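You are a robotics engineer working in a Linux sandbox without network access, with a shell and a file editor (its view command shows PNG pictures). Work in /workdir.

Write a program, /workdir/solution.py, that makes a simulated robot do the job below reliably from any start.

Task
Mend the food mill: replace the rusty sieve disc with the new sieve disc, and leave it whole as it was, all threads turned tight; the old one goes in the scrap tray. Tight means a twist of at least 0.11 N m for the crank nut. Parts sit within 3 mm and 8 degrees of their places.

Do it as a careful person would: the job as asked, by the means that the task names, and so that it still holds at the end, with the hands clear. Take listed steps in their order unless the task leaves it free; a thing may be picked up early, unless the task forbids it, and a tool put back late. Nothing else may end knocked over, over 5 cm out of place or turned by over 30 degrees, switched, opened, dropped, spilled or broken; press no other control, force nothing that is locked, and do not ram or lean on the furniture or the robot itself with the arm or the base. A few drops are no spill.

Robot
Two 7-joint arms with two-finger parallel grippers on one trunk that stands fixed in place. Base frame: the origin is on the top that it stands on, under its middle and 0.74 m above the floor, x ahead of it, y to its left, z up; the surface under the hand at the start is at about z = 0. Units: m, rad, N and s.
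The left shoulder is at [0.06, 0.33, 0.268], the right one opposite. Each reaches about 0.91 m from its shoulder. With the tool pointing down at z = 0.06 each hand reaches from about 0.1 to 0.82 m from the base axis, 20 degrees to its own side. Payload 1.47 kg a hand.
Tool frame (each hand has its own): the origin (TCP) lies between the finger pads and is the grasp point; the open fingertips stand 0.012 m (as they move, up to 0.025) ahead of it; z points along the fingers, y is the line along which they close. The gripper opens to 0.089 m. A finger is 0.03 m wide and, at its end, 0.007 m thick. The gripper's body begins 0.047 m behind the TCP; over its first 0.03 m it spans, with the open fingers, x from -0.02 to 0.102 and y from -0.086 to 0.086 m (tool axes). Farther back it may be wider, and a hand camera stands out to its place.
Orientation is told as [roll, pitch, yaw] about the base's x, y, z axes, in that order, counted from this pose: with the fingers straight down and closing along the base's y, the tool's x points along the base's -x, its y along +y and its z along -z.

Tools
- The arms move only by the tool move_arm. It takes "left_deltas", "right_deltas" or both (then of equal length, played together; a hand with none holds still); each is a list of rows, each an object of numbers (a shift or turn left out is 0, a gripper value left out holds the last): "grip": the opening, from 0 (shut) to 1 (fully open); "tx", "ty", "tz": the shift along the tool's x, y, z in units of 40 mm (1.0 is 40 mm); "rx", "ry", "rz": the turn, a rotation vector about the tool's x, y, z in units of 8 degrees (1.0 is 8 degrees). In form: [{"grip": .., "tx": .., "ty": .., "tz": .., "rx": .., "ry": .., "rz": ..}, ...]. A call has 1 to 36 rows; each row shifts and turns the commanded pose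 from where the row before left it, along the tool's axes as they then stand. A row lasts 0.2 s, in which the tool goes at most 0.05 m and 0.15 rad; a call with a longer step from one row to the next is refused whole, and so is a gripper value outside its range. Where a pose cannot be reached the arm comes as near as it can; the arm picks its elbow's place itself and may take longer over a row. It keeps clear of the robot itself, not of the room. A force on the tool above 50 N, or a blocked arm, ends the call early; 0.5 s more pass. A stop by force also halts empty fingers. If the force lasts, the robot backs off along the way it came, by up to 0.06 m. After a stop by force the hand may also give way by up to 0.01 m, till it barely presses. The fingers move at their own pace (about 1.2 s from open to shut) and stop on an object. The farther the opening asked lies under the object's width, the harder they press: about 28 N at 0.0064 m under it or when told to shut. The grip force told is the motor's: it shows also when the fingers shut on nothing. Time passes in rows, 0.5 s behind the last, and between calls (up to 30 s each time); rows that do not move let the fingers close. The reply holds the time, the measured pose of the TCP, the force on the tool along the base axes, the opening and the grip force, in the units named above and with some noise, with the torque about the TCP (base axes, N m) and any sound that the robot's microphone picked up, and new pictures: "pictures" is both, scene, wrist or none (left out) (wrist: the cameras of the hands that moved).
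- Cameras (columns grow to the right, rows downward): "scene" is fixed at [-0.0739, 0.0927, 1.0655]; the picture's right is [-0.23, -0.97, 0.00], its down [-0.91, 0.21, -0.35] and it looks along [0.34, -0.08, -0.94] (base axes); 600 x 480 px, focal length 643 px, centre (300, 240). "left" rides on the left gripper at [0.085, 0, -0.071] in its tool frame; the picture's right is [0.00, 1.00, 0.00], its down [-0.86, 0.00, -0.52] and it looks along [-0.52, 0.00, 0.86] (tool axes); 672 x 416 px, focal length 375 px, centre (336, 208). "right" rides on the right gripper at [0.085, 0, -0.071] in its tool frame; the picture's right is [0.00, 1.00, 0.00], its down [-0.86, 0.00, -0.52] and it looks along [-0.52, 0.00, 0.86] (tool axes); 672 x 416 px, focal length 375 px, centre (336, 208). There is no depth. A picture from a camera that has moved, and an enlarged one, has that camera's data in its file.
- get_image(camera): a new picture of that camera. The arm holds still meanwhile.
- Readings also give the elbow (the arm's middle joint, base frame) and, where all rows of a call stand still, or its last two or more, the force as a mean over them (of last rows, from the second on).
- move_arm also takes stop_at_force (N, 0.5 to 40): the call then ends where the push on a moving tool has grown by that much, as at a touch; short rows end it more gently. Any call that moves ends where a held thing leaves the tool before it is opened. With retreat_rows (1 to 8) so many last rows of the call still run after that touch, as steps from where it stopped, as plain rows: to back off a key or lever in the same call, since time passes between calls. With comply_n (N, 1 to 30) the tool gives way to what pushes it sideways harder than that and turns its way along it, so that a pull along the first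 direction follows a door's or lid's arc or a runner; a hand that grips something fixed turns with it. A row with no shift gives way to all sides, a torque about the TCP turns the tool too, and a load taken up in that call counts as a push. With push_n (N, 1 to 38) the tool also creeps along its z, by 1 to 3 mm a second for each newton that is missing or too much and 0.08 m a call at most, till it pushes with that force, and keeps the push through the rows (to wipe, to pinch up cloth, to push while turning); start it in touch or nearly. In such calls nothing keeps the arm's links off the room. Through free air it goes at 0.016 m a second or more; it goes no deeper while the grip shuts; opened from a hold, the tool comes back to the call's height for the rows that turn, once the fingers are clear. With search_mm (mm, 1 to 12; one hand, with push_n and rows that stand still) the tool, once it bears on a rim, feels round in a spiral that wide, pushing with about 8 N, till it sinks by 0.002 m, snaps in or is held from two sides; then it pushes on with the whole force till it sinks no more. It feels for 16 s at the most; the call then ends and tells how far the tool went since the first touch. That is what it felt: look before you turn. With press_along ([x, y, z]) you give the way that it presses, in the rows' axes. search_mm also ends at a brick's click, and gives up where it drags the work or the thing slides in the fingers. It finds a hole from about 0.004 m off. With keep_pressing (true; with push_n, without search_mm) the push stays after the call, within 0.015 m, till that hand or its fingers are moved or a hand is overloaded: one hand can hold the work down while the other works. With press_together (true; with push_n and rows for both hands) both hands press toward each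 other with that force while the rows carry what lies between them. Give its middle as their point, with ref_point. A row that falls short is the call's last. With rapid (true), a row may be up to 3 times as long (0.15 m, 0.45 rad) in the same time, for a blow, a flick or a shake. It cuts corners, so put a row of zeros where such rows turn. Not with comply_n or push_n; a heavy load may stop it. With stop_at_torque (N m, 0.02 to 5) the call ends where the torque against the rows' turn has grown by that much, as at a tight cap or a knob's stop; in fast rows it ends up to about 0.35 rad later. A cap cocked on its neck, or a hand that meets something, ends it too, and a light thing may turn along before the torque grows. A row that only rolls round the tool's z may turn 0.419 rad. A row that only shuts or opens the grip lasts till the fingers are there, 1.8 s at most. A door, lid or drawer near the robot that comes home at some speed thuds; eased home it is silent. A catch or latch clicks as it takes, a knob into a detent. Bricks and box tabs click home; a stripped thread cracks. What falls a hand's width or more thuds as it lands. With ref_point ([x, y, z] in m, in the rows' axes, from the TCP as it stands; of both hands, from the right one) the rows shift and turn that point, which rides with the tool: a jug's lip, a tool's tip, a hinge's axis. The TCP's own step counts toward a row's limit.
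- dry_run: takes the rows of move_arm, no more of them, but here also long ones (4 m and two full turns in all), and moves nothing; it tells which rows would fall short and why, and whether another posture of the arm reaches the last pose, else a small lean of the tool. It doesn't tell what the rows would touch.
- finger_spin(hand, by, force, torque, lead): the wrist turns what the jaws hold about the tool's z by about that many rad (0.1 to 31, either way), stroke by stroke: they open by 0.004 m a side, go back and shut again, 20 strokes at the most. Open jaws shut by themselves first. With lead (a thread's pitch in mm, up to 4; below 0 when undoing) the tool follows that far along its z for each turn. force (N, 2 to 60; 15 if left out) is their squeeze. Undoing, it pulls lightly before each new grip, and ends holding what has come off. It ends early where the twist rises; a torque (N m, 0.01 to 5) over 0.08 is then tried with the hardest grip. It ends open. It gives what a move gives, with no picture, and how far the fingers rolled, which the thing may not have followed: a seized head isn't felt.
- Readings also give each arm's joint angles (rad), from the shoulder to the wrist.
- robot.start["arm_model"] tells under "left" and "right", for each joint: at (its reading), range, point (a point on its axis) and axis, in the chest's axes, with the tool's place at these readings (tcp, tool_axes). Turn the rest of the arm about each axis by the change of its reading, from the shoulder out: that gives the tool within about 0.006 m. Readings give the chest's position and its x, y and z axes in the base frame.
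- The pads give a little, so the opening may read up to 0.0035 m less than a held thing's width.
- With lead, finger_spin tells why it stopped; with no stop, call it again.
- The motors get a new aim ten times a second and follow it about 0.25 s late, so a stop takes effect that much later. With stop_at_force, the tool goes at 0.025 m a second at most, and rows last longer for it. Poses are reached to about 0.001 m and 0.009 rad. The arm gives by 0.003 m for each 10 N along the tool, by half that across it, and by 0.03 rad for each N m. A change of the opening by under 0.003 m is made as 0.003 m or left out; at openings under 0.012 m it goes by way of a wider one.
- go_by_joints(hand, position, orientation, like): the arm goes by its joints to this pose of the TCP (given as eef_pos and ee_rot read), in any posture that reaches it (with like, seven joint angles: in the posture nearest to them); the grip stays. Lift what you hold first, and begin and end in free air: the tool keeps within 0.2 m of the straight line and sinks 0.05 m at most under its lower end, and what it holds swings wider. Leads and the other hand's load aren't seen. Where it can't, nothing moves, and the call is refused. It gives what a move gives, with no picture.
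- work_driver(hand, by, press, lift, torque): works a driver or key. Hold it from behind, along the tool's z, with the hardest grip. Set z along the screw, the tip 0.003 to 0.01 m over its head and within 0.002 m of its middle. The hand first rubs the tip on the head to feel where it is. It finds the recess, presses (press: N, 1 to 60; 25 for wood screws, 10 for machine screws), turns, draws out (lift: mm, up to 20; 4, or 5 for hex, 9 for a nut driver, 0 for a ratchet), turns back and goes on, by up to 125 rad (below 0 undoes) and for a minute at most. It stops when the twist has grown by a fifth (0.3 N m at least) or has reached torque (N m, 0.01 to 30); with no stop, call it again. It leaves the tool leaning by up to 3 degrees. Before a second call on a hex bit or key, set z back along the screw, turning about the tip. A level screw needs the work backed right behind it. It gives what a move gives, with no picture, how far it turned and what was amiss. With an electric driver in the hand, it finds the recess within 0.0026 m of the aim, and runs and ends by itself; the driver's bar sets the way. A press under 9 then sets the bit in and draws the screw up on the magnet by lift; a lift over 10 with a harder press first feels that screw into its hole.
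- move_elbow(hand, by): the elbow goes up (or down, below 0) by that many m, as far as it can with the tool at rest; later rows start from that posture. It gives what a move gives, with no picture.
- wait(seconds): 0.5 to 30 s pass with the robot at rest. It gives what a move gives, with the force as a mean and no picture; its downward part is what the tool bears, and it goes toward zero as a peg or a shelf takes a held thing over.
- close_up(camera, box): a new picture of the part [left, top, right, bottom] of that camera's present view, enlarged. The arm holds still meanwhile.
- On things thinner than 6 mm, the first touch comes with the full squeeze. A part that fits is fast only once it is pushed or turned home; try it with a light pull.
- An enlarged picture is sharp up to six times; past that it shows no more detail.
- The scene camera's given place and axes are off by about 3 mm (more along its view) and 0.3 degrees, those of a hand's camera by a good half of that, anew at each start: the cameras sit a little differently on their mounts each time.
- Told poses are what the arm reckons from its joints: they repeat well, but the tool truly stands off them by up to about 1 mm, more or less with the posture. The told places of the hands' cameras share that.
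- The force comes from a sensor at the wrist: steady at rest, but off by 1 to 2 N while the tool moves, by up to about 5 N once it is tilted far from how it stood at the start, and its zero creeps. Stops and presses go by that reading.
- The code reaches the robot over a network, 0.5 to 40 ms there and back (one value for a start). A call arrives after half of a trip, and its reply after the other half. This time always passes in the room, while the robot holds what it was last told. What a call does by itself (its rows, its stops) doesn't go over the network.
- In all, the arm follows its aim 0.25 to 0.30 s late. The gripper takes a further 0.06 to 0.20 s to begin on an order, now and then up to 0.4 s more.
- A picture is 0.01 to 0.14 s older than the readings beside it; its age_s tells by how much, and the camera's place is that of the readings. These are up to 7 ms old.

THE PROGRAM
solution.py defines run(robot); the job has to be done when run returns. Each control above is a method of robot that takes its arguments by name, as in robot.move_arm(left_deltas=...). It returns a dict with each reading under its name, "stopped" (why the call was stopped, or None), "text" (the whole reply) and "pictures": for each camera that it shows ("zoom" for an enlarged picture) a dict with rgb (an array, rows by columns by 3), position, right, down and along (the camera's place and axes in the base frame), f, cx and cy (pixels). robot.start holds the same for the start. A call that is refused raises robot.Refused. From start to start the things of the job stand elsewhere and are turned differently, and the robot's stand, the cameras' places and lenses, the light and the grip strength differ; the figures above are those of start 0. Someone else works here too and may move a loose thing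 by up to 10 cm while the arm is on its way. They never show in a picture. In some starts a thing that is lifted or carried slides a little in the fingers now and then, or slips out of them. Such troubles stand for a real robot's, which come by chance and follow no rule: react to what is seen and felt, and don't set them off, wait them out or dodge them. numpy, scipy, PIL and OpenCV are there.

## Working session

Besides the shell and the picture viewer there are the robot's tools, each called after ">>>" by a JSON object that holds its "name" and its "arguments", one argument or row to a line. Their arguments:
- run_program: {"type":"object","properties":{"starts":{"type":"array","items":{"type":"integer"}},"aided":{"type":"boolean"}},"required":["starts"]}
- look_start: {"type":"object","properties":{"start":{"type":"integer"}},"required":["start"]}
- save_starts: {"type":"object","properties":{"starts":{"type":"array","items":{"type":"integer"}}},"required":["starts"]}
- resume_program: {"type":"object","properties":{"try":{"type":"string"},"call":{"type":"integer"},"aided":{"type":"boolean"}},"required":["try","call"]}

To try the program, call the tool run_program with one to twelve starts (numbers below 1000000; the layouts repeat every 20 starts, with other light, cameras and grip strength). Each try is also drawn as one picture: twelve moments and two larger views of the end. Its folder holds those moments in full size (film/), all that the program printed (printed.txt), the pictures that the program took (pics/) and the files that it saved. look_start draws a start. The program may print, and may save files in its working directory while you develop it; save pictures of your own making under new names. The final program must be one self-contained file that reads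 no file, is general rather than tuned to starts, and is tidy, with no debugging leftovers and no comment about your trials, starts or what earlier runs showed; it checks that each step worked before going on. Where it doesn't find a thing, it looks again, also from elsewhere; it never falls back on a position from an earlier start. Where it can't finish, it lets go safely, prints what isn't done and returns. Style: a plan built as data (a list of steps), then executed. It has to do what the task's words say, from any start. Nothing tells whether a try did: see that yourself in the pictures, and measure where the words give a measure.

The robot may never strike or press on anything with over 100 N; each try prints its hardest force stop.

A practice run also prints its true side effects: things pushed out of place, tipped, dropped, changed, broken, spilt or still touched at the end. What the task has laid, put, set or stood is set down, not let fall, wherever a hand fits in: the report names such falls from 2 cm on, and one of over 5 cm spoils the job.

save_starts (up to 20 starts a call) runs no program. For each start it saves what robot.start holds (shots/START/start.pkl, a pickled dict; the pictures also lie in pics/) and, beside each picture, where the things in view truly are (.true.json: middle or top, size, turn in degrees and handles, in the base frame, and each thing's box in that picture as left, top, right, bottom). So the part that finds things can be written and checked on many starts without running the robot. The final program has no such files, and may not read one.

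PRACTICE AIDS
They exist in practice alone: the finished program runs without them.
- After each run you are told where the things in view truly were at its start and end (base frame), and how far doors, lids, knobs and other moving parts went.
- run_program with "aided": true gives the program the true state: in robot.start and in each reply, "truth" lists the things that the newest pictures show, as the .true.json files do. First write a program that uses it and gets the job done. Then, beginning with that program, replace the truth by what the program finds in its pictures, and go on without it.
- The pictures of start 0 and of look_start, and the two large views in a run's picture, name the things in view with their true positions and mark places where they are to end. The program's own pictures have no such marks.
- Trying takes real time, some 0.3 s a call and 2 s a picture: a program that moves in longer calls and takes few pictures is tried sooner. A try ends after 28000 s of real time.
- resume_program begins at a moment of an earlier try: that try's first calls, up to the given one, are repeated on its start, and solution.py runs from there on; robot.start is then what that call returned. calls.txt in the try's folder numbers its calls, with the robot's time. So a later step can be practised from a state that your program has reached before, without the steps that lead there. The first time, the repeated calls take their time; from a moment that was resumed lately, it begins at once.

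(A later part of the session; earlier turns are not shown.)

```bash
cd /workdir; wc -l src/*; cat src/f_hand.py
```

```text
   116 src/a_head.py
   103 src/b_shape.py
   236 src/c_things.py
   231 src/d_view.py
   322 src/e_find.py
   361 src/f_hand.py
    76 src/g_table.py
   258 src/h_scene.py
   255 src/i_handling.py
   235 src/j_job.py
    58 src/k_plan.py
  2251 total
# ---------------------------------------------------------------- the arms

TO_TOOL = np.array([-1.0, 1.0, -1.0])       # from a hand's axes to its tool's
STILL = {'tx': 0.0}
FULL_OPENING = 0.0888
WRIST_LIMIT = 2.75
BODY_Z, WRIST_Z = 0.047, 0.247              # where the gripper's body begins, and the wrist's middle, over the TCP
CLEAR_Z = 0.145                             # above the mill and all that lies on the table
TALL, HAND_RADIUS = 0.27, 0.135             # how high an unknown thing may be, and how far the gripper's body stands out
LOOK_DOWN = 0.45                            # the pitch at which the camera looks about straight down


class Slipped(Trouble):
    """A part has left the fingers."""

    def __init__(self, part, pose):
        super().__init__(f'the {part.name} slipped out of the fingers')
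        self.part, self.pose = part, pose


class OutOfReach(Trouble):
    """The arm fell short of a pose."""


class Link:
    """The robot, with its newest readings."""

    def __init__(self, robot):
        self.robot, self.readings = robot, dict(robot.start)

    def call(self, control, **arguments):
        try:
            reply = getattr(self.robot, control)(**arguments)
        except self.robot.Refused as refusal:
            raise Trouble(f'{control} was refused: {refusal}') from refusal
        self.readings.update(reply)
        log_call(self, control, arguments, reply)  #D
        return reply


def row_between(a, b):
    shift = TO_TOOL * (a.R.T @ (b.p - a.p)) / 0.04
    turn = TO_TOOL * Rotation.from_matrix(a.R.T @ b.R).as_rotvec() / np.radians(8)
    return dict(zip(('tx', 'ty', 'tz', 'rx', 'ry', 'rz'), map(float, np.r_[shift, turn])))


def roll_rows(angle, rate, lead=0.0):
    """Rows that turn about the fingers' axis, anticlockwise from above, and rise by lead for each turn."""
    count = int(np.ceil(abs(angle) / rate))
    return [{'rz': float(-angle / count / np.radians(8)), 'tz': float(-lead * angle / count / (2 * np.pi) / 0.04)} for _ in range(count)]


def lift_row(by):
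    return {'tz': -by / 0.04}


def grip_row(opening):
    return {'grip': float(min(1.0, opening / FULL_OPENING))}


@cache
def hull(opening):
    """Points that fill the fingers and cover the gripper's body and the wrist, in the hand's frame."""
    wrist = [ring(radius, z, 24) for radius, z in ((0.05, 0.13), (0.076, 0.2), (0.11, 0.215), (0.126, 0.25))]
    boxes = finger_boxes(opening) + [((-0.102, -0.086, z), (0.02, 0.086, z)) for z in (BODY_Z, 0.08)]
    return np.vstack([lattice(*box, 0.007) for box in boxes] + wrist)


@cache
def swept_hull(opening, width):
    """Like hull, for a hand that comes down and shuts its fingers to that width."""
    return np.vstack([hull(opening) + by * UP for by in (0, 0.03, 0.06)] + [lattice(*box, 0.005) for box in finger_boxes(width)[::4]])


def fits_round(points, hold):
    """Whether the fingers can come down round these points (hand's frame) and shut for this hold."""
    x, y, z = points[:, 0], np.abs(points[:, 1]), points[:, 2]
    in_the_way = (x > -0.102) & (x < 0.02) & (y < 0.086) & (z > BODY_Z - 0.003)
    for low, high in finger_boxes(hold.opening)[:4]:
        in_the_way |= (np.abs(x) < high[0]) & (y > hold.width / 2 + 0.002) & (y < high[1]) & (z > low[2])
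    return not in_the_way.any()


class Hand:
    """One arm. Its roll is the hand's yaw counted from the line out of its base; the wrist allows 0 to 2 pi."""

    def __init__(self, link, name, table):
        self.link, self.name, self.table = link, name, table
        self.side = 1 if name == 'left' else -1
        self.base = np.array([0.06, 0.33 * self.side, 0.0])
        self.mount, self.palette = None, None       # of its camera
        self.part, self.hold = None, None           # what it holds, with that part's pose in its frame
        self.idle_force = 0.0                       # the upward force that it read before it last gripped
        self.gripped_width = 0.0                    # and the opening after that
        self.tried = []                             # poses that are not worth a second try

    def reading(self, name):
        return self.link.readings[f'{self.name}_{name}']

    @property
    def pose(self):
        return Pose(np.array(self.reading('eef_pos')), Rotation.from_euler('xyz', self.reading('ee_rot')).as_matrix())

    @property
    def opening(self):
        return self.reading('opening')

    @property
    def wrist(self):
        return self.reading('joint angles')[6]

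    @property
    def twist(self):
        return self.reading('wrist_torque')[2]

    def bearing(self, point):
        return float(np.arctan2(point[1] - self.base[1], point[0] - self.base[0]))

    def yaw_for(self, point, roll):
        return self.bearing(point) + self.side * roll

    def yaw_with_wrist(self, point, wrist):
        """The hand's yaw over the point with its wrist at that angle, in the arm's present posture."""
        return self.pose.yaw + self.bearing(point) - self.bearing(self.pose.p) + self.side * (wrist - self.wrist)

    def roll_for(self, point, yaw):
        return (self.side * (yaw - self.bearing(point))) % (2 * np.pi)

    @property
    def easy_roll(self):
        return float(np.clip(self.wrist + np.pi, 0.9, 5.4))

    def over(self, point, z, roll, pitch=0.0):
        return Pose.at(at_height(point, z), self.yaw_for(point, roll), pitch)

    def room_to_turn(self, direction):
        """How far the wrist can still turn anticlockwise (direction 1) or clockwise (-1)."""
        return WRIST_LIMIT - self.side * direction * self.wrist

    def strain(self, pose):
        """How awkward the pose is for the arm; from 1 on it is hardly in reach."""
        roll, wrist = self.roll_for(pose.p, pose.yaw), pose.backed(WRIST_Z).p
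        span = np.linalg.norm(wrist - self.base - 0.268 * UP)
        return (0.02 * abs(roll - self.easy_roll) + max(0.0, abs(roll - np.pi) - 2.45)
                + 10 * max(0.0, 0.22 - span, span - 0.66) + 30 * max(0.0, 0.16 - self.past_trunk(wrist)))

    def past_trunk(self, places):
        """How near to the trunk's axis the line from the arm's base to these places comes."""
        offsets = (places - self.base) * (1, 1, 0)
        share = np.clip(-(offsets @ self.base) / ((offsets ** 2).sum(axis=-1) + 1e-9), 0, 1)
        return np.linalg.norm(self.base + offsets * share[..., None], axis=-1)

    def discomfort(self, places):
        """How far places on the table lie outside the ring that is easy to reach, behind the trunk or by the other arm."""
        reach, from_other = (np.linalg.norm((places - self.base * (1, way, 0))[..., :2], axis=-1) for way in (1, -1))
        excesses = 0.28 - reach, reach - 0.58, 0.2 - self.past_trunk(places), 0.18 - places[..., 0], 0.36 - from_other
        return sum(np.maximum(0, excess) for excess in excesses)

    def play(self, rows, **options):
        """Plays the rows; tells whether a stop that the options ask for ended them."""
        for first in range(0, len(rows), 36):
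            stopped = self.link.call('move_arm', **{f'{self.name}_deltas': rows[first:first + 36]}, **options)['stopped']
            if self.part and ('left the tool' in (stopped or '') or self.opening < min(0.008, self.gripped_width - 0.005)):
                part, self.part = self.part, None
                raise Slipped(part, self.pose @ self.hold)
            if stopped and options and 'asked' in stopped:
                return True
            if stopped:
                raise Trouble(stopped)
        return False

    def path(self, a, b, step, most=np.inf):
        """Poses from a to b, the wrist's way round and wide of the arm's own base."""
        sweep, turn = wrap(self.bearing(b.p) - self.bearing(a.p)), wrap(b.yaw - a.yaw)
        if min(a.p[2], b.p[2]) > CLEAR_Z + 0.02:
            turn = min(turn + np.array([-2, 0, 2]) * np.pi,
                       key=lambda t: max(abs(self.wrist + self.side * (t - sweep)), 2.9) + 0.01 * abs(t))

        def place(share):
            point = a.p + share * (b.p - a.p)
            least = min(0.27, (1 - share) * apart(a.p, self.base) + share * apart(b.p, self.base))
            return point + heading(self.bearing(point)) * max(0.0, least - apart(point, self.base))

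        length = 20 * np.linalg.norm(np.diff([place(share) for share in np.linspace(0, 1, 21)], axis=0), axis=1).max()
        count = int(np.clip(np.ceil(max(length / step, (abs(turn) + np.linalg.norm(b.lean - a.lean)) / 0.14)), 1, most))
        return [Pose(place(share), turned((a.yaw + share * turn) * UP) @ turned(a.lean + share * (b.lean - a.lean)))
                for share in np.arange(1, count + 1) / count]

    def rows_through(self, poses):
        return [row_between(a, b) for a, b in zip([self.pose] + poses, poses)]

    def is_at(self, target):
        return np.linalg.norm(self.pose.p - target.p) < 0.008 and self.pose.angle_to(target) < 0.08

    def go(self, target, step=0.035, opening=None):
        """Goes to the pose and comes to rest there."""
        rows = self.rows_through(self.path(self.pose, target, step))
        if opening is not None:
            rows[0].update(grip_row(opening))
        self.play(rows + [STILL] * 3)
        if not self.is_at(target):
            self.tried.append(target)
            raise OutOfReach(f'the {self.name} hand fell short of {target.p.round(3)}')

    def settle(self, target, tolerance):
        for _ in range(5):
            if apart(self.pose.p, target.p) < tolerance and self.pose.angle_to(target) < 0.012:
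                return
            self.go(target)

    def feel(self, target, force, slowly=0.01, crawl=0.002):
        """Goes to the pose, at a crawl over the last stretch; tells whether it met a push before."""
        here = self.pose
        way = np.linalg.norm(target.p - here.p)
        near = Pose(target.p + (here.p - target.p) * slowly / way, target.R) if way > slowly else here
        poses = ([] if near is here else self.path(here, near, 0.005)) + self.path(near, target, crawl)
        return self.play(self.rows_through(poses), stop_at_force=force)

    def slide(self, target, force, slowly=0.01):
        """Feels on through a passing drag; tells whether it got there."""
        for _ in range(4):
            before = self.pose.p
            if not self.feel(target, force, slowly):
                return True
            if np.linalg.norm(self.pose.p - before) < 0.002:
                break
        return False

    def lowest(self, R):
        """How far under the TCP the lowest point of the hand or of its part lies, in this attitude."""
        points = np.vstack([hull(0.04)] + ([self.hold.apply(self.part.shape.cloud)] if self.part else []))
        return float(-(points @ R[2]).min())

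    def clear(self, pose):
        """The pose, raised if need be until the hand and its part pass over everything."""
        return Pose(at_height(pose.p, max(pose.p[2], CLEAR_Z + self.lowest(pose.R))), pose.R)

    def rise(self, by_feel=False):
        """Up to the clear height. A hand that leans first draws back along its fingers, and ends upright."""
        if self.pose.tilt > 0.2 and self.pose.p[2] < 0.11:
            self.slide(self.pose.backed(0.06), 7, slowly=0.001)
        up = self.clear(self.pose)
        with suppress(OutOfReach):
            if up.p[2] > self.pose.p[2] + 0.006:
                if not by_feel:
                    self.go(up, step=0.02)
                elif not self.slide(up, 7, slowly=0.001):
                    raise Trouble(f'the {self.name} hand is caught')
        if up.tilt > 0.5:
            upright = self.clear(Pose.at(up.p, up.yaw))
            with suppress(OutOfReach):
                self.go(upright)
            self.arrive(upright)

    def route(self, target):
        """Poses at the clear height from here to over the target, with the hand upright on the way."""
        if apart(self.pose.p, target.p) < 0.02 and self.pose.angle_to(target) < 0.3:
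            return []
        first, last = self.clear(self.pose), self.clear(target)
        ending = ([self.clear(Pose.at(last.p, last.yaw))] if last.tilt > 0.5 else []) + [last]
        return [first] + self.detour(first, ending[0]) + ending

    def detour(self, a, b):
        """Poses between a and b that draw the hand up and in from what may be tall; none if the straight way is free."""
        room = self.table.headroom()
        if min(a.p[2], b.p[2]) > TALL + 0.05 or room(np.linspace(a.p, b.p, 20)).min() > HAND_RADIUS:
            return []
        rays = np.array([heading(angle) for angle in np.linspace(self.bearing(a.p), self.bearing(b.p), 20)])
        reach = max(np.arange(0.7, 0.27, -0.02), key=lambda reach: min(HAND_RADIUS, room(self.base + reach * rays).min()))
        high = [Pose(at_height(pose.p, max(pose.p[2], TALL - BODY_Z + 0.01)), pose.R) for pose in (a, b)]
        drawn = [Pose(pose.p - max(0.0, apart(pose.p, self.base) - reach) * ray, pose.R) for pose, ray in zip(high, rays[[0, -1]])]
        stops = [a, high[0], *drawn, high[1], b]
        return [pose for before, pose in zip(stops, stops[1:-1]) if np.linalg.norm(pose.p - before.p) > 0.01 or pose.angle_to(before) > 0.1]

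    def reaches(self, *targets):
        """Whether a dry run gets to the first pose and on through the others, be it with some straying on the way."""
        if any(apart(pose.p, targets[0].p) < 0.03 and pose.angle_to(targets[0]) < 0.25 for pose in self.tried):
            return False
        stops = [self.pose] + self.route(targets[0]) + list(targets)
        legs = [self.path(a, b, 0.08, most=6) for a, b in zip(stops, stops[1:])]
        reply = self.link.call('dry_run', **{f'{self.name}_deltas': self.rows_through(list(chain(*legs)))})
        short = re.search(r'fall short: row (?:\d+, )*(\d+)', reply['text'])
        return not short or int(short[1]) < sum(map(len, legs[:-len(targets)]))

    def travel(self, target, opening=None):
        """Goes to the pose over whatever is in the way."""
        if self.route(target):
            self.rise()
        stops = self.route(target)[1:]
        for stop in stops:
            if stop.p[2] < TALL and self.table.headroom()(stop.p) < 0.1 and self.feel(stop, 8, slowly=0.001):
                self.tried.append(target)
                raise Trouble(f'the {self.name} hand met something on its way')
            with suppress(OutOfReach):
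                self.go(stop, opening=opening)
        if stops:
            self.arrive(stops[-1])
            self.raise_elbow()
        if stops and stops[-1].p[2] == target.p[2]:
            return
        if not stops and opening is not None:
            self.play([grip_row(opening)])
        if target.p[2] < min(self.pose.p[2] - 0.01, self.clear(target).p[2]) and self.feel(target, 6, slowly=0.001):
            self.tried.append(target)
            raise Trouble(f'the {self.name} hand met something on its way down')
        self.go(target, step=0.02)

    def arrive(self, target):
        """Where the arm has fallen short of a pose in free air, goes there by way of its natural posture high over the table."""
        if self.is_at(target):
            return
        with suppress(OutOfReach):
            self.go(self.clear(self.pose.raised(-0.1)).raised(0.1))
        high = Pose(at_height(target.p, max(target.p[2], self.pose.p[2])), target.R)
        like = [-self.side * self.bearing(target.p), -0.5, 0.0, 2.4, 0.0, 1.3, self.roll_for(target.p, target.yaw) - np.pi]
        try:
            self.link.call('go_by_joints', hand=self.name, position=high.p.tolist(), like=[float(angle) for angle in like],
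                           orientation=Rotation.from_matrix(high.R).as_euler('xyz').tolist())
        except Trouble as trouble:
            raise OutOfReach(str(trouble)) from trouble
        self.go(target)

    def raise_elbow(self):
        """An elbow that has sunk aside uses up the wrist's range."""
        if self.pose.tilt < 0.2 and abs(wrap(self.wrist + np.pi - self.roll_for(self.pose.p, self.pose.yaw))) > 0.55:
            self.link.call('move_elbow', hand=self.name, by=0.3)

    def rest(self):
        place = self.base + 0.32 * heading(self.side) + 0.36 * UP
        if np.linalg.norm(self.pose.p - place) > 0.03:
            self.travel(self.over(place, place[2], self.easy_roll))

    def shut_on(self, part, width):
        self.idle_force = self.reading('force')[2]
        self.play([grip_row(0.0)])
        self.gripped_width = self.opening
        if abs(self.opening - width) > 0.0032:
            raise Trouble(f'the fingers shut to {self.opening} m, not on the {part.name}')

    def let_go(self):
        self.part = None
        self.play([grip_row(max(self.opening + 0.016, 0.038 if self.opening > 0.01 else 0.0))])

    def regrip(self, height, direction):
        """Opens a little, winds the wrist back for a stroke in that direction and shuts again at that height."""
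        self.play([grip_row(self.gripped_width + 0.01)] + roll_rows(-direction * self.room_to_turn(-direction), 0.41) + [STILL] * 2)
        self.play([lift_row(height - self.pose.p[2]), STILL, grip_row(0.0)])
        if abs(self.opening - self.gripped_width) > 0.004:
            raise Trouble(f'the {self.name} hand lost its grip')

    def tug(self):
        """Pulls a millimetre at a time and reads the force at rest; tells whether what it holds is fast."""
        for count in range(1, 7):
            self.play([lift_row(0.001)] + [STILL] * 3)
            note('tug', self.pose.p[2], self.reading('force'), self.idle_force)  #D
            if self.reading('force')[2] < self.idle_force - 2.5:
                self.play([lift_row(-0.001 * count)])
                return True
        return False
```

```bash
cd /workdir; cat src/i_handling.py
```

```text
# ---------------------------------------------------------------- taking parts and putting them down

PALM_Z = 0.072          # the TCP's height where the palm touches the post
HOLD_DOWN, EASE_OFF = lift_row(-0.0012), lift_row(0.0012)   # a push on the nut keeps the mill from turning along


class Handling(Scene):
    """Takes parts from wherever they are, and sets them down."""

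    def __init__(self, robot):
        super().__init__(robot)
        self.free_turn = 0.0    # how far the nut can surely be turned before it bears

    # -------- choosing

    @staticmethod
    def first_in_reach(hand, options, limit):
        """Of the options (cost, poses to go through, choice), the cheapest choice that the arm can carry out."""
        failed = []
        for cost, poses, choice in sorted(options, key=lambda option: option[0]):
            if cost > limit or len(failed) > 24:
                break
            if all(poses[0].angle_to(pose) > 0.16 or apart(poses[0].p, pose.p) > 0.07 for pose in failed):
                if hand.reaches(*poses):
                    note('chosen', hand.name, cost, len(options), len(failed), poses[-1].p, np.degrees(poses[-1].lean), hand.roll_for(poses[-1].p, poses[-1].yaw))  #D
                    return choice
                failed.append(poses[0])
        note('none', hand.name, len(options), len(failed), min([option[0] for option in options], default=0))  #D
        return None

    def poised(self, grasp):
        """The pose from which the hand comes at a part, along its fingers."""
        return grasp.backed(max(0.055, (0.175 if self.over_mill(grasp.p) else 0.095) - grasp.p[2]))

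    def ways_to_take(self, hand, part, holds):
        pose, seat, relief = self.pose_of(part), self.mill @ self.seats[part], self.relief(but=part)
        all_clear = part in self.fitted and not self.neighbours(part, 0.05)
        for hold in holds:
            grasp = hold.grasp(pose)
            if grasp.tilt > 1.15 or part in self.fitted and hold.pose.tilt > 0.01:
                continue
            cost = hold.cost + hand.strain(grasp) + 10 * max(0.0, -hold.pose.apply(part.shape.middle)[0]) * (part is CRANK)
            if part.period and part.is_held_true(hold.pose):
                cost += max(0.0, abs(hand.roll_for(seat.p, seat.yaw - hold.pose.yaw) - np.pi) - 2.2)
            for extra, variant in ((0.0, hold), (0.6, replace(hold, spread=0.009))):
                if not all_clear:
                    extra += relief.crowding(grasp.apply(swept_hull(variant.opening, hold.width)))
                if extra < np.inf and (part in self.fitted or fits_round(hold.pose.apply(part.shape.cloud), variant)):
                    yield cost + extra, (self.poised(grasp), grasp), variant
                    break

    def choose_hold(self, part, may_uncover):
        """The hand to take the part with, and its hold: if possible one that the part can be fitted with."""
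        hands = (self.left, self.right) if part is OLD_DISC else (self.right, self.left)
        for askew in (False, True):
            for hand in hands:
                if apart(self.pose_of(part).p, hand.base) < 0.8:
                    self.use(hand)
                    options = list(self.ways_to_take(hand, part, part.all_holds if askew else part.true_holds))
                    hold = self.first_in_reach(hand, options, 9 if askew else 1.5)
                    if hold:
                        return hand, hold
        if may_uncover and part in self.lying and self.uncover(part):
            return self.choose_hold(part, may_uncover)
        self.left.tried, self.right.tried = [], []
        if part in self.lying:
            self.lose(part, self.lying[part])
        raise Trouble(f'there is no way to take the {part.name}')

    def uncover(self, part):
        """Lays aside what keeps the fingers from a fallen part, which may come along with it; tells whether there was such a thing."""
        covers = [other for other in self.neighbours(part, part.radius + 0.03) if other is not TRAY]
        if in_bowl(self.middle_of(part) - self.mill.p, 0.0):
            covers += sorted(self.fitted, key=lambda other: -other.seat_z)
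        if covers:
            hand = self.fetch(covers[0], may_uncover=False)
            self.lose(part, self.lying[part])
            self.park(hand)
            self.seek(part)
        return bool(covers)

    def spot_for(self, hand):
        """A free place for the held part: near the mill, in easy reach, and away from all that is tall or unknown."""
        spots = self.table.grid.reshape(-1, 3)
        way = self.mill.p + np.linspace(0.2, 1.0, 6)[:, None, None] * (spots - self.mill.p)
        room, headroom = self.table.room(self.footprints())(spots), self.table.headroom()(way)
        hand_room = self.table.room(self.footprints(tall_only=True) + [(foot, 0.1) for foot in ROBOT_FEET])(spots)
        lacks = [(12, hand.part.radius + 0.05 - room), (5, 0.13 - hand_room), (0.7 if hand.hold.tilt < 0.5 else 4, 0.2 - hand_room),
                 (2, HAND_RADIUS + 0.1 - headroom[-1]), (3, HAND_RADIUS + 0.01 - headroom.min(axis=0))]
        cost = np.linalg.norm(spots - self.mill.p, axis=1) + 5 * hand.discomfort(spots)
        cost += sum(weight * np.maximum(0, lack) for weight, lack in lacks)
        log_map(self, spots[cost.argmin()], cost.min())  #D
        return spots[cost.argmin()]

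    def placing(self, hand, spot):
        """The hand's pose that sets its part on the spot, as nearly upright as the hand can lean."""
        hold, shape, relief = hand.hold, hand.part.shape, self.relief()
        righting = np.cross(hold.R[:, 2], UP)
        righting *= hold.tilt / max(np.linalg.norm(righting), 1e-9)
        cloud, body, options = hold.apply(shape.cloud), hull(round(hand.opening + 0.016, 3)), []
        for angle in np.arange(hold.tilt, -1e-6, -0.08):
            lean = turned(righting * angle / max(hold.tilt, 1e-9))
            under_part, under_hand = -(cloud @ lean[2]).min(), -(body @ lean[2]).min()
            fall = max(0.0, under_hand - under_part)
            if fall > 0.01 or angle > 1.15:
                continue
            for roll in np.arange(0.6, 5.75, 0.15):
                R = turned(hand.yaw_for(spot, roll) * UP) @ lean
                pose = Pose(at_height(spot - R @ hold.apply(shape.middle), spot[2] + under_part + fall), R)
                cost = 2 * (hold.tilt - angle) + 20 * fall + hand.strain(pose) + relief.crowding(pose.apply(body))
                options.append((cost, (pose.raised(0.09), pose), pose))
        pose = self.first_in_reach(hand, options, 9)
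        if pose is None:
            raise Trouble(f'there is no way to set the {hand.part.name} down at {spot.round(2)}')
        return pose

    # -------- taking a part

    def fetch(self, part, may_uncover=True):
        """Gets the part into a hand, from the mill or from where it lies; gives that hand."""
        for _ in range(5):
            hand, hold = self.choose_hold(part, may_uncover)
            grip = self.grip_by_sight if part in self.fitted or stands(self.lying[part]) else self.grip_by_feel
            pose = grip(hand, part, hold)
            if pose is not None:
                break
        else:
            raise Trouble(f'the {part.name} does not stay in its place')
        if part is NUT and part in self.fitted:
            self.unscrew(hand)
            pose = hand.pose @ hold.pose
        hand.part, hand.hold = part, hand.pose.inverse() @ pose
        hand.hold.p[1] = hold.pose.p[1]
        self.forget(part)
        hand.rise(by_feel=pose.p[2] > 0.002)
        return hand

    def grip_by_sight(self, hand, part, hold):
        """Comes down round the part, centres the fingers on it and shuts them; gives its pose, or None if it has moved."""
        hand.travel(self.poised(hold.grasp(self.pose_of(part))), opening=hold.opening)
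        view = self.look(hand)
        if self.track(hand, view, part) > 0.012:
            return None
        if part is CRANK and part in self.fitted:
            self.see_in_place(hand, view, part, loose=True)
        grasp = hold.grasp(self.pose_of(part))
        hand.settle(self.poised(grasp), 0.001)
        on_palm = part in self.fitted and grasp.p[2] < PALM_Z
        if hand.feel(grasp, 3, slowly=0.014 if on_palm else 0.004) and not (on_palm and hand.pose.p[2] < PALM_Z + 0.002):
            hand.tried.append(self.poised(grasp))
            raise Trouble(f'the hand met something on its way down to the {part.name}')
        hand.play([STILL])
        pose = self.see_in_place(hand, self.look(hand), part, loose=part is CRANK and part in self.fitted)
        off = (hand.pose.inverse() @ hold.grasp(pose)).p * (1, 1, 0)
        if np.linalg.norm(off) > 0.0012:
            hand.go(Pose(hand.pose.apply(off), hand.pose.R))
        hand.shut_on(part, hold.width)
        return pose

    def grip_by_feel(self, hand, part, hold):
        """Takes a part that lies askew. A touch may shift it, so it counts as lost until it is held."""
        pose = self.lying[part]
        grasp = hold.grasp(pose)
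        self.lose(part, pose)
        hand.tried.append(self.poised(grasp))
        hand.travel(self.poised(grasp), opening=hold.opening)
        hand.settle(self.poised(grasp), 0.001)
        if not hand.slide(grasp, 3, slowly=0.016):
            note('touched', np.linalg.norm(hand.pose.p - grasp.p), hand.reading('force'))  #D
            if np.linalg.norm(hand.pose.p - grasp.p) > 0.005:
                raise Trouble(f'the hand met something on its way to the {part.name}')
            hand.play([lift_row(0.002)])
        if hold.slant:      # it comes into line only as it is lifted
            hand.play([grip_row(0.0)] + hand.rows_through(hand.path(hand.pose, hand.pose.backed(0.02).raised(0.07), 0.006)))
        hand.shut_on(part, hold.width)
        del self.lost[part]
        return hand.pose @ hold.pose if hold.slant else pose

    def nut_turned(self, angle):
        self.fitted[NUT] = Pose(max(NUT.seat_z, self.fitted[NUT].p[2] + PITCH * angle / (2 * np.pi)) * UP)
        self.free_turn = max(0.0, self.free_turn + angle)

    def regrip_nut(self, hand, direction):
        hand.regrip(self.fitted[NUT].p[2] - NUT.true_holds[0].pose.p[2] + 0.0006, direction)

    def unscrew(self, hand):
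        """Turns the gripped nut stroke by stroke, until a light pull shows it to be off its thread."""
        self.nut_turned(0.0)
        if self.fitted[NUT].p[2] > POST_TOP - 0.005 and not hand.tug():
            return
        if hand.room_to_turn(1) < 2.5:
            self.regrip_nut(hand, 1)
        hand.play([HOLD_DOWN] + roll_rows(1.4, 0.06, PITCH) + [EASE_OFF])
        note('loosened', hand.pose.p, hand.reading('force'), hand.twist)  #D
        for _ in range(16):
            angle = hand.room_to_turn(1)
            hand.play(roll_rows(angle, 0.41, PITCH) + [STILL])
            note('undo', self.free_turn, hand.pose.p, hand.reading('force'), hand.opening, hand.wrist)  #D
            if not hand.tug():
                return
            hand.play(roll_rows(-0.4, 0.41, PITCH))     # so that it is not let go on the very end of its thread
            self.nut_turned(angle - 0.4)
            self.regrip_nut(hand, 1)
        raise Trouble('the nut does not come off')

    # -------- putting a part down

    def set_down(self, hand, spot, hold_seen):
        """Lowers the held part by feel until it bears, lets go and looks how it has come to rest."""
        part, target = hand.part, self.placing(hand, spot)
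        if hand.pose.angle_to(target) > 0.5 or apart(hand.pose.p, target.p) > 0.07:
            hand.travel(target.raised(0.09))
        hand.go(Pose(at_height(target.p, hand.pose.p[2]), target.R))
        bears = hand.feel(target.raised(-0.025), 3, slowly=0.035, crawl=0.0025)
        note('contact', bears, hand.pose.p[2] - target.p[2], np.degrees((hand.pose @ hand.hold).tilt))  #D
        if hold_seen and (not bears or hand.pose.p[2] > target.p[2] + 0.016):
            raise Trouble(f'the {part.name} did not come to stand')
        pose = Pose(at_height(hand.pose.p, target.p[2]), hand.pose.R) @ hand.hold
        hand.let_go()
        self.lose(part, pose)
        hand.go(hand.pose.backed(0.07), step=0.02)
        if hold_seen and pose.tilt < 0.12 and target.tilt < 0.35:
            self.put(part, Pose.at(at_height(pose.p, 0.0), pose.yaw))
            self.track(hand, self.look(hand), part)
        else:
            self.seek(part)

    def park(self, hand):
        """Sets the held part down on a free place."""
        part, spot = hand.part, self.spot_for(hand)
        self.shunned.append(spot)       # until it has proved good
        hand.travel(self.placing(hand, spot).raised(0.09))
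        view = self.look(hand)
        hold_seen = self.see_hold(hand, view) and not self.lost       # a lost part may hang on the held one
        ground = spot + np.vstack([ring(share * (part.radius + 0.015), 0.0, 24) for share in (0.3, 0.55, 0.8, 1.0)])
        held = hand.pose @ hand.hold
        ground = ground[view.open_to(ground, [(part.shape, Pose(held.p + shift, held.R)) for shift in ring(0.005, 0.0, 6)])]
        note('ground', len(ground), view.shows_table(ground).sum())  #D
        if hold_seen and np.count_nonzero(~view.shows_table(ground)) > 12:
            raise Trouble('something lies on the chosen place')
        self.set_down(hand, spot, hold_seen)
        self.shunned.pop()

    def is_scrapped(self, part):
        return part is OLD_DISC and part in self.lying and self.over_tray(self.lying[part].p, 0.054) and self.middle_of(part)[2] < 0.025

    def lay_aside(self, part):
        """Gets the part to stand upright on the open table; one that has fallen over may take several rounds."""
        for _ in range(6):
            if self.is_scrapped(part) or part in self.lying and stands(self.lying[part]) and not self.neighbours(part, 0.0):
                return
            self.park(self.fetch(part))
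        raise Trouble(f'the {part.name} does not come to stand upright')
```

```bash
cd /workdir; cat src/j_job.py src/k_plan.py
```

```text
# ---------------------------------------------------------------- the job

AIMS = [(0, 0), (1, 0), (-1, 0), (0, 1), (0, -1), (2, 0), (-2, 0)]      # in units of a part's play
TIGHT = 0.165           # the twist that the nut is turned to
DRAG = 0.07             # how far the crank turns along with it at the last
BACKLASH = 0.055        # how far the crank turns on its square before the paddle follows


class Job(Handling):
    """The actions that the plan is made of. After trouble and recover, each can be begun again."""

    def over_tray_floor(self, hand):
        """The hand's pose with its part just over the tray's rim, and so that three sides of the tray are in view."""
        pose = self.placing(hand, self.lying[TRAY].p + TRAY_FLOOR * UP)
        return Pose(pose.p + 0.03 * UP - 0.025 * heading(pose.yaw), pose.R)

    def beside_tray(self, hand, target):
        """The nearest pose from which the held part can be brought in level to the target."""
        relief, options = self.relief(), []
        body = np.vstack([hull(0.04), hand.hold.apply(hand.part.shape.cloud[::10])]) @ target.R.T
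        for offset in np.vstack([ring(radius, 0.0, 20) for radius in (0.14, 0.17, 0.2)]):
            pose = Pose(target.p + offset, target.R)
            way = [*np.linspace(target.p, pose.p, 4)[1:], *np.linspace(pose.p, pose.raised(0.12).p, 4)[1:]]
            crossing = sum(self.over_tray(point, -hand.part.radius) for point in np.linspace(hand.pose.p, pose.p, 12))
            crowding = relief.crowding(np.vstack([body + point for point in way]))
            options.append((2 * apart(hand.pose.p, pose.p) + 0.7 * crossing + hand.strain(pose) + crowding, (pose, target), pose))
        return self.first_in_reach(hand, options, 4) or target

    def scrap(self, part):
        """Brings the part in low from the side, since it must not fall into the tray, and sets it down there."""
        if self.is_scrapped(part):
            return
        hand = self.fetch(part)
        for _ in range(5):
            hand.travel(self.beside_tray(hand, self.over_tray_floor(hand)))
            self.see_hold(hand, self.look(hand))
            target = self.over_tray_floor(hand)
            hand.go(Pose(at_height(hand.pose.p, target.p[2]), hand.pose.R))
            if not hand.slide(target, 5, slowly=0.001):
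                raise Trouble(f'the {part.name} met something on its way to the tray')
            hand.play([STILL])
            view = self.look(hand)
            hold_seen = self.see_hold(hand, view)
            if self.track(hand, view, TRAY) < 0.03:
                break
        else:
            raise Trouble('the tray does not stay in its place')
        self.set_down(hand, self.lying[TRAY].p + TRAY_FLOOR * UP, hold_seen)
        if not self.is_scrapped(part):
            raise Trouble(f'the {part.name} does not lie in the tray')

    # -------- putting a part on the post

    def seat_of(self, hand, part):
        """Where the held part has to come to lie."""
        if part is CRANK:
            paddle = self.pose_of(PADDLE)
            return Pose.at(at_height(paddle.p, part.seat_z), paddle.yaw + self.seats[CRANK].yaw - self.seats[PADDLE].yaw)
        if part is PADDLE:
            return self.mill @ self.seats[part]
        wrist = hand.side * 2.5 if part is NUT else hand.easy_roll - np.pi
        return Pose.at(at_height(self.mill.p, part.seat_z), hand.yaw_with_wrist(self.mill.p, wrist) + hand.hold.yaw)

    def bring(self, part):
        """Fetches the part, once all that goes under it is in, and holds it over the post; gives the hand and the seat."""
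        for lower in STACK[:STACK.index(part)]:
            self.fit(lower)
        hand = self.fetch(part)
        for _ in range(5):
            if not part.is_held_true(hand.hold):
                break
            seat = self.seat_of(hand, part)
            hand.travel(Pose(at_height(seat.p, CLEAR_Z + 0.002), seat.R) @ hand.hold.inverse())
            view = self.look(hand)
            if not self.see_hold(hand, view):
                break
            if self.track_mill(hand, view) < 0.008 and part.is_held_true(hand.hold):
                if part is CRANK:
                    self.see_in_place(hand, view, PADDLE)
                return hand, self.seat_of(hand, part)
        raise Trouble(f'the {part.name} cannot be brought true over the post')

    def is_seated(self, part):
        return part in self.fitted and self.fitted[part].p[2] < part.seat_z + 0.005

    def fit(self, part):
        """Slides the part onto the post, trying next to the aim where it meets an edge."""
        if self.is_seated(part):
            return
        hand, seat = self.bring(part)
        if not any(self.enter(hand, part, Pose(seat.p + hand.pose.R @ [x, y, 0] * part.play, seat.R)) for x, y in AIMS):
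            raise Trouble(f'the {part.name} does not go onto the post')
        if part is CRANK:       # turned to where it stood, with the paddle
            seat = Pose.at(seat.p, (self.mill @ self.seats[part]).yaw + DRAG)
            held = hand.pose @ hand.hold
            turn = wrap(seat.yaw - held.yaw)
            hand.go(held.nudged(np.r_[np.zeros(5), turn + BACKLASH * np.sign(turn)], np.zeros(3)) @ hand.hold.inverse())
        hand.let_go()
        self.lose(part, seat)       # until it has been seen there
        hand.rise()
        view = self.look(hand)
        if self.track_mill(hand, view) > 0.015:
            raise Trouble('the mill has moved')
        self.put(part, Pose(at_height(self.mill.p, part.seat_z), seat.R))
        self.see_in_place(hand, view, part, loose=True)
        if not self.is_seated(part):
            raise Trouble(f'the {part.name} stands too high')
        if part is not CRANK:
            self.fitted[part] = Pose.at(part.seat_z * UP, self.fitted[part].yaw)

    def over_entry(self, hand, part, seat):
        """Brings the part to just above where it slides on; gives the hand's pose for the seated part."""
        home = seat @ hand.hold.inverse()
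        start = home.raised(part.entry_z - part.seat_z + 0.004)
        if hand.pose.p[2] > start.p[2] + 0.004:
            hand.settle(Pose(at_height(start.p, hand.pose.p[2]), start.R), 0.0015)
            if hand.feel(start, 4, slowly=0.003):
                raise Trouble(f'the {part.name} met something over the post')
        else:
            hand.go(Pose(at_height(hand.pose.p, start.p[2]), hand.pose.R))
        hand.settle(start, 0.4 * part.play)
        return home

    def enter(self, hand, part, seat):
        """One try at sliding the part down to that seat; tells whether it got there."""
        home = self.over_entry(hand, part, seat)
        depth = part.entry_z - part.seat_z
        note('enter', hand.pose.p, home.p)  #D
        if hand.feel(home.raised(depth - 0.007), 4, slowly=0.02, crawl=0.0015) and hand.pose.p[2] > home.p[2] + depth - 0.004:
            note('stalled', hand.pose.p[2] - home.p[2] - depth, hand.reading('force'))  #D
            return False
        lowest = max(home.p[2], PALM_Z + 0.002)
        hand.slide(Pose(at_height(home.p, lowest - 0.003 * (lowest == home.p[2])), home.R), 5, slowly=0.008)
        note('down', hand.pose.p[2] - lowest, hand.reading('force'))  #D
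        if hand.pose.p[2] > home.p[2] + 0.019:      # from lower down it slides home when it is let go
            raise Trouble(f'the {part.name} sticks on the post')
        return True

    # -------- the nut

    def start_nut(self):
        """Sets the nut on the post and turns it under a light push; a light pull shows whether its thread has taken."""
        hand, seat = self.bring(NUT)
        if not hand.feel(self.over_entry(hand, NUT, seat), 3, slowly=0.02, crawl=0.0015):
            raise Trouble('the nut did not meet the post')
        nut = hand.pose @ hand.hold
        note('nut on post', nut.p, hand.reading('force'))  #D
        angles = np.arange(0.135, hand.room_to_turn(-1), 0.135)
        hand.part = None
        self.lose(NUT, nut)         # until it is known to be fast
        hand.play(hand.rows_through([Pose.at(nut.p, nut.yaw - angle) @ hand.hold.inverse() for angle in angles]), push_n=4)
        nut = hand.pose @ hand.hold
        note('first stroke', nut.p, hand.reading('force'), hand.wrist)  #D
        fast = hand.tug()
        del self.lost[NUT]
        if not fast:
            hand.part = NUT
            raise Trouble('the thread does not take')
        self.fitted[NUT], self.free_turn = Pose(nut.p[2] * UP), self.free_turn - angles[-1]
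        if hand.pose.tilt > 0.03 or apart(hand.pose.p, nut.p) > 0.0015:
            hand.play([grip_row(hand.opening + 0.012)])
            hand.settle(Pose.at(nut.p - NUT.true_holds[0].pose.p[2] * UP, hand.pose.yaw), 0.0008)
            hand.shut_on(NUT, hand.gripped_width)

    def tighten(self):
        if self.working.opening > self.working.gripped_width + 0.005:
            self.start_nut()
        hand = self.working
        for _ in range(16):
            self.regrip_nut(hand, -1)
            fast = min(hand.room_to_turn(-1), max(0.0, self.free_turn - 2.3))
            slow = max(0.0, hand.room_to_turn(-1) - fast - 0.1)
            rows = roll_rows(-fast, 0.41, PITCH) + roll_rows(-slow, 0.13, PITCH)
            bears = hand.play(rows + [STILL], stop_at_torque=0.07 if slow else 0.12)
            self.nut_turned(-fast - slow)
            note('do', fast, slow, bears, hand.pose.p, hand.twist, hand.opening, hand.wrist)  #D
            if bears and self.snug(hand):
                hand.let_go()
                return
        raise Trouble('the nut does not get tight')

    def snug(self, hand):
        """Turns on in small steps and reads the twist at rest; tells whether the nut is tight."""
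        if hand.room_to_turn(-1) < 1.0:
            self.regrip_nut(hand, -1)
        twists = []
        while len(twists) < 26:
            hand.play(([] if twists else [HOLD_DOWN]) + roll_rows(-0.044, 0.1) + [STILL] * 2)
            twists.append(hand.twist)
            note('snug', hand.twist, hand.opening, hand.reading('force'), hand.pose.p, np.degrees(hand.pose.yaw))  #D
            if twists[-1] >= TIGHT or min(twists[-8:]) >= 0.125 and len(twists) >= 8:
                return True
            if len(twists) >= 7 and max(twists[-7:]) < 0.04:
                break
        return False

    # -------- at the end, and after trouble

    def inspect(self):
        """Looks from two sides whether every part sits in its place."""
        hand, views = self.working, []
        for turn in (0.0, 1.5 if hand.easy_roll < np.pi else -1.5):
            hand.travel(hand.over(self.mill.p, 0.18, hand.easy_roll + turn), opening=0.06)
            views.append(self.look(hand))
            if self.track_mill(hand, views[-1]) > 0.015:
                raise Trouble('the mill has moved')
        for part in reversed(STACK):
            seat = self.mill @ self.seats[part]
            pose = find_near(views, part, Pose(seat.p, self.pose_of(part).R), self.in_the_way(hand, but=part), loose=True)
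            compare(part.name, pose)  #D
            if pose is None or np.linalg.norm(pose.p - seat.p) > 0.004 or pose.tilt > 0.14:
                raise Trouble(f'the {part.name} does not sit in its place')
            self.fitted[part] = self.mill.inverse() @ pose

    def clear_hands(self):
        for hand in (self.left, self.right):
            hand.rest()

    def empty_hands(self):
        for hand in (self.left, self.right):
            if not hand.part and (hand.opening < 0.036 or hand.reading('finger_force') > 3):
                hand.let_go()
            hand.rise(by_feel=True)
            if hand.part:
                self.park(hand)

    def recover(self):
        """Empties the hands, finds what is lost, and stands every loose part upright on the open table."""
        self.empty_hands()
        for thing in list(self.lost):
            self.seek(thing)
        for part in sorted(set(self.lying) - {TRAY}, key=lambda part: (stands(self.lying[part]), part.radius)):
            self.lay_aside(part)


# ---------------------------------------------------------------- the plan

@dataclass
class Step:
    aim: str
    action: object
    arguments: tuple = ()
    tries: int = 20


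PLAN = [
    Step('find the mill, the tray and the new disc', Job.survey, tries=2),
    Step('note how the mill is built', Job.study_mill),
    Step('undo the crank nut and lay it aside', Job.lay_aside, (NUT,)),
    Step('lift the crank off and lay it aside', Job.lay_aside, (CRANK,)),
    Step('lift the paddle out and lay it aside', Job.lay_aside, (PADDLE,)),
    Step('put the rusty disc in the scrap tray', Job.scrap, (OLD_DISC,)),
    Step('put the new disc in', Job.fit, (NEW_DISC,)),
    Step('put the paddle back', Job.fit, (PADDLE,)),
    Step('put the crank back', Job.fit, (CRANK,)),
    Step('start the crank nut on its thread', Job.start_nut),
    Step('turn the crank nut tight', Job.tighten),
    Step('check that the mill is whole', Job.inspect, tries=2),
    Step('take the hands clear', Job.clear_hands),
]
LAST_RESORT = [
    Step('set down what is held', Job.empty_hands, tries=3),
    Step('take the hands clear', Job.clear_hands, tries=1),
]


def carry_out(job, step):
    """Tries the step, recovering after each trouble; tells whether it is done."""
    for attempt in range(step.tries):
        try:
            if attempt and step in PLAN:
                job.recover()
            note('=====', step.aim); snapshot(job, step, attempt)  #D
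            step.action(job, *step.arguments)
            return True
        except Exception as trouble:
            print(f'{step.aim}: {trouble}')
            trace(trouble)  #D
            if isinstance(trouble, Slipped):
                job.lose(trouble.part, trouble.pose)
    return False


def run(robot):
    job = Job(robot)
    for number, step in enumerate(PLAN):
        if skip(job, number): continue  #D
        if not carry_out(job, step):
            for resort in LAST_RESORT:
                carry_out(job, resort)
            print('Not done: ' + '; '.join(rest.aim for rest in PLAN[number:]))
            return
    print('The mill is mended.')
```

```bash
cd /workdir; cat runs/054_start300/printed.txt; ls runs/054_start300; sed -n 165,310p runs/054_start300/calls.txt | cut -c1-220
```

```text
put the rusty disc in the scrap tray: the left hand met something on its way down
put the rusty disc in the scrap tray: the left hand met something on its way down
put the rusty disc in the scrap tray: the left hand met something on its way down
put the rusty disc in the scrap tray: the left hand met something on its way down
put the rusty disc in the scrap tray: the left hand met something on its way down
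put the rusty disc in the scrap tray: the left hand met something on its way down
put the rusty disc in the scrap tray: the rusty sieve disc slipped out of the fingers
put the crank back: the crank does not go onto the post
put the crank back: the crank does not go onto the post
put the crank back: the crank slipped out of the fingers
put the crank back: the crank does not go onto the post
put the crank back: the crank does not go onto the post
put the crank back: the crank does not go onto the post
put the crank back: the crank does not go onto the post
put the crank back: the crank does not go onto the post
put the crank back: the crank does not go onto the post
put the crank back: the crank does not go onto the post
put the crank back: the crank does not go onto the post
put the crank back: the crank does not go onto the post
put the crank back: the crank does not go onto the post
put the crank back: the crank does not go onto the post
put the crank back: the crank does not go onto the post
put the crank back: the crank does not go onto the post
put the crank back: the crank does not go onto the post
put the crank back: the crank does not go onto the post
put the crank back: the crank does not go onto the post
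put the crank back: the crank does not go onto the post
Not done: put the crank back; start the crank nut on its thread; turn the crank nut tight; check that the mill is whole; take the hands clear
calls.txt
film
film.png
pics
printed.txt
solution.py
165 311.2 s move_arm
166 311.2 s get_image
167 314.9 s move_arm
168 314.9 s get_image
169 318.6 s move_arm
170 318.6 s get_image
171 322.3 s move_arm
172 322.3 s get_image
173 322.8 s dry_run
174 324.0 s move_arm
175 325.3 s move_arm
176 325.3 s get_image
177 330.9 s move_arm
178 331.6 s move_arm
179 331.6 s get_image
180 333.0 s move_arm
181 338.1 s move_arm
182 339.4 s move_arm
183 339.5 s dry_run
184 339.6 s dry_run
185 342.2 s move_arm
186 344.4 s move_arm
187 346.4 s move_arm
188 346.5 s dry_run
189 349.6 s move_arm
190 351.8 s move_arm
191 353.8 s move_arm
192 353.9 s dry_run
193 355.8 s move_arm
194 357.9 s move_arm
195 359.8 s move_arm
196 359.9 s dry_run
197 362.7 s move_arm
198 364.8 s move_arm
199 366.7 s move_arm
200 366.8 s dry_run
201 368.4 s move_arm
202 370.7 s move_arm
203 373.4 s move_arm
204 375.0 s move_arm
205 377.0 s move_arm
206 379.0 s move_arm
207 379.1 s dry_run
208 380.6 s move_arm
209 388.4 s move_arm
210 389.3 s move_arm
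211 392.2 s move_arm
212 393.8 s move_arm
213 395.9 s move_arm
214 397.6 s move_arm
215 397.7 s dry_run
216 399.3 s move_arm
217 401.8 s move_arm
218 402.9 s move_arm
219 405.9 s move_arm
220 405.9 s get_image
221 409.6 s move_arm
222 409.6 s get_image
223 413.4 s move_arm
224 413.4 s get_image
225 415.4 s move_arm
226 415.4 s get_image
227 426.2 s move_arm
228 426.2 s get_image
229 430.0 s move_arm
230 430.0 s get_image
231 433.7 s move_arm
232 433.8 s get_image
233 441.7 s dry_run
234 443.6 s move_arm
235 443.6 s get_image
236 449.4 s move_arm
237 450.1 s move_arm
238 450.1 s get_image
239 451.5 s move_arm
240 452.9 s move_arm
241 458.2 s move_arm
242 458.3 s dry_run
243 458.4 s dry_run
244 460.0 s move_arm
245 464.1 s move_arm
246 466.9 s move_arm
247 468.2 s move_arm
248 471.0 s move_arm
249 472.3 s move_arm
250 477.4 s move_arm
251 478.8 s move_arm
252 478.8 s get_image
253 478.9 s dry_run
254 480.3 s move_arm
255 488.0 s move_arm
256 488.8 s move_arm
257 489.5 s move_arm
258 489.5 s get_image
259 489.7 s dry_run
260 491.9 s move_arm
261 494.6 s move_arm
262 495.8 s move_arm
263 497.7 s move_arm
264 497.7 s get_image
265 499.5 s move_arm
266 501.0 s move_arm
267 504.8 s move_arm
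268 506.3 s move_arm
269 507.6 s move_arm
270 507.8 s dry_run
271 509.3 s move_arm
272 512.6 s move_arm
273 514.2 s move_arm
274 517.9 s move_arm
275 519.3 s move_arm
276 519.3 s get_image
277 520.7 s move_arm
278 522.0 s move_arm
279 525.5 s move_arm
280 526.3 s move_arm
281 526.3 s get_image
282 527.7 s move_arm
283 530.4 s move_arm
284 534.0 s move_arm
285 534.0 s get_image
286 535.4 s move_arm
287 537.4 s move_arm
288 538.7 s move_arm
289 540.0 s move_arm
290 542.2 s move_arm
291 546.3 s move_arm
292 547.5 s move_arm
293 549.6 s move_arm
294 549.6 s get_image
295 549.9 s dry_run
296 551.4 s move_arm
297 553.6 s move_arm
298 559.9 s move_arm
299 561.5 s move_arm
300 562.8 s move_elbow
301 565.7 s move_arm
302 567.0 s move_arm
303 567.0 s get_image
304 570.6 s move_arm
305 571.3 s move_arm
306 571.3 s get_image
307 573.1 s move_arm
308 575.8 s move_arm
309 577.2 s move_arm
310 583.5 s move_arm
```

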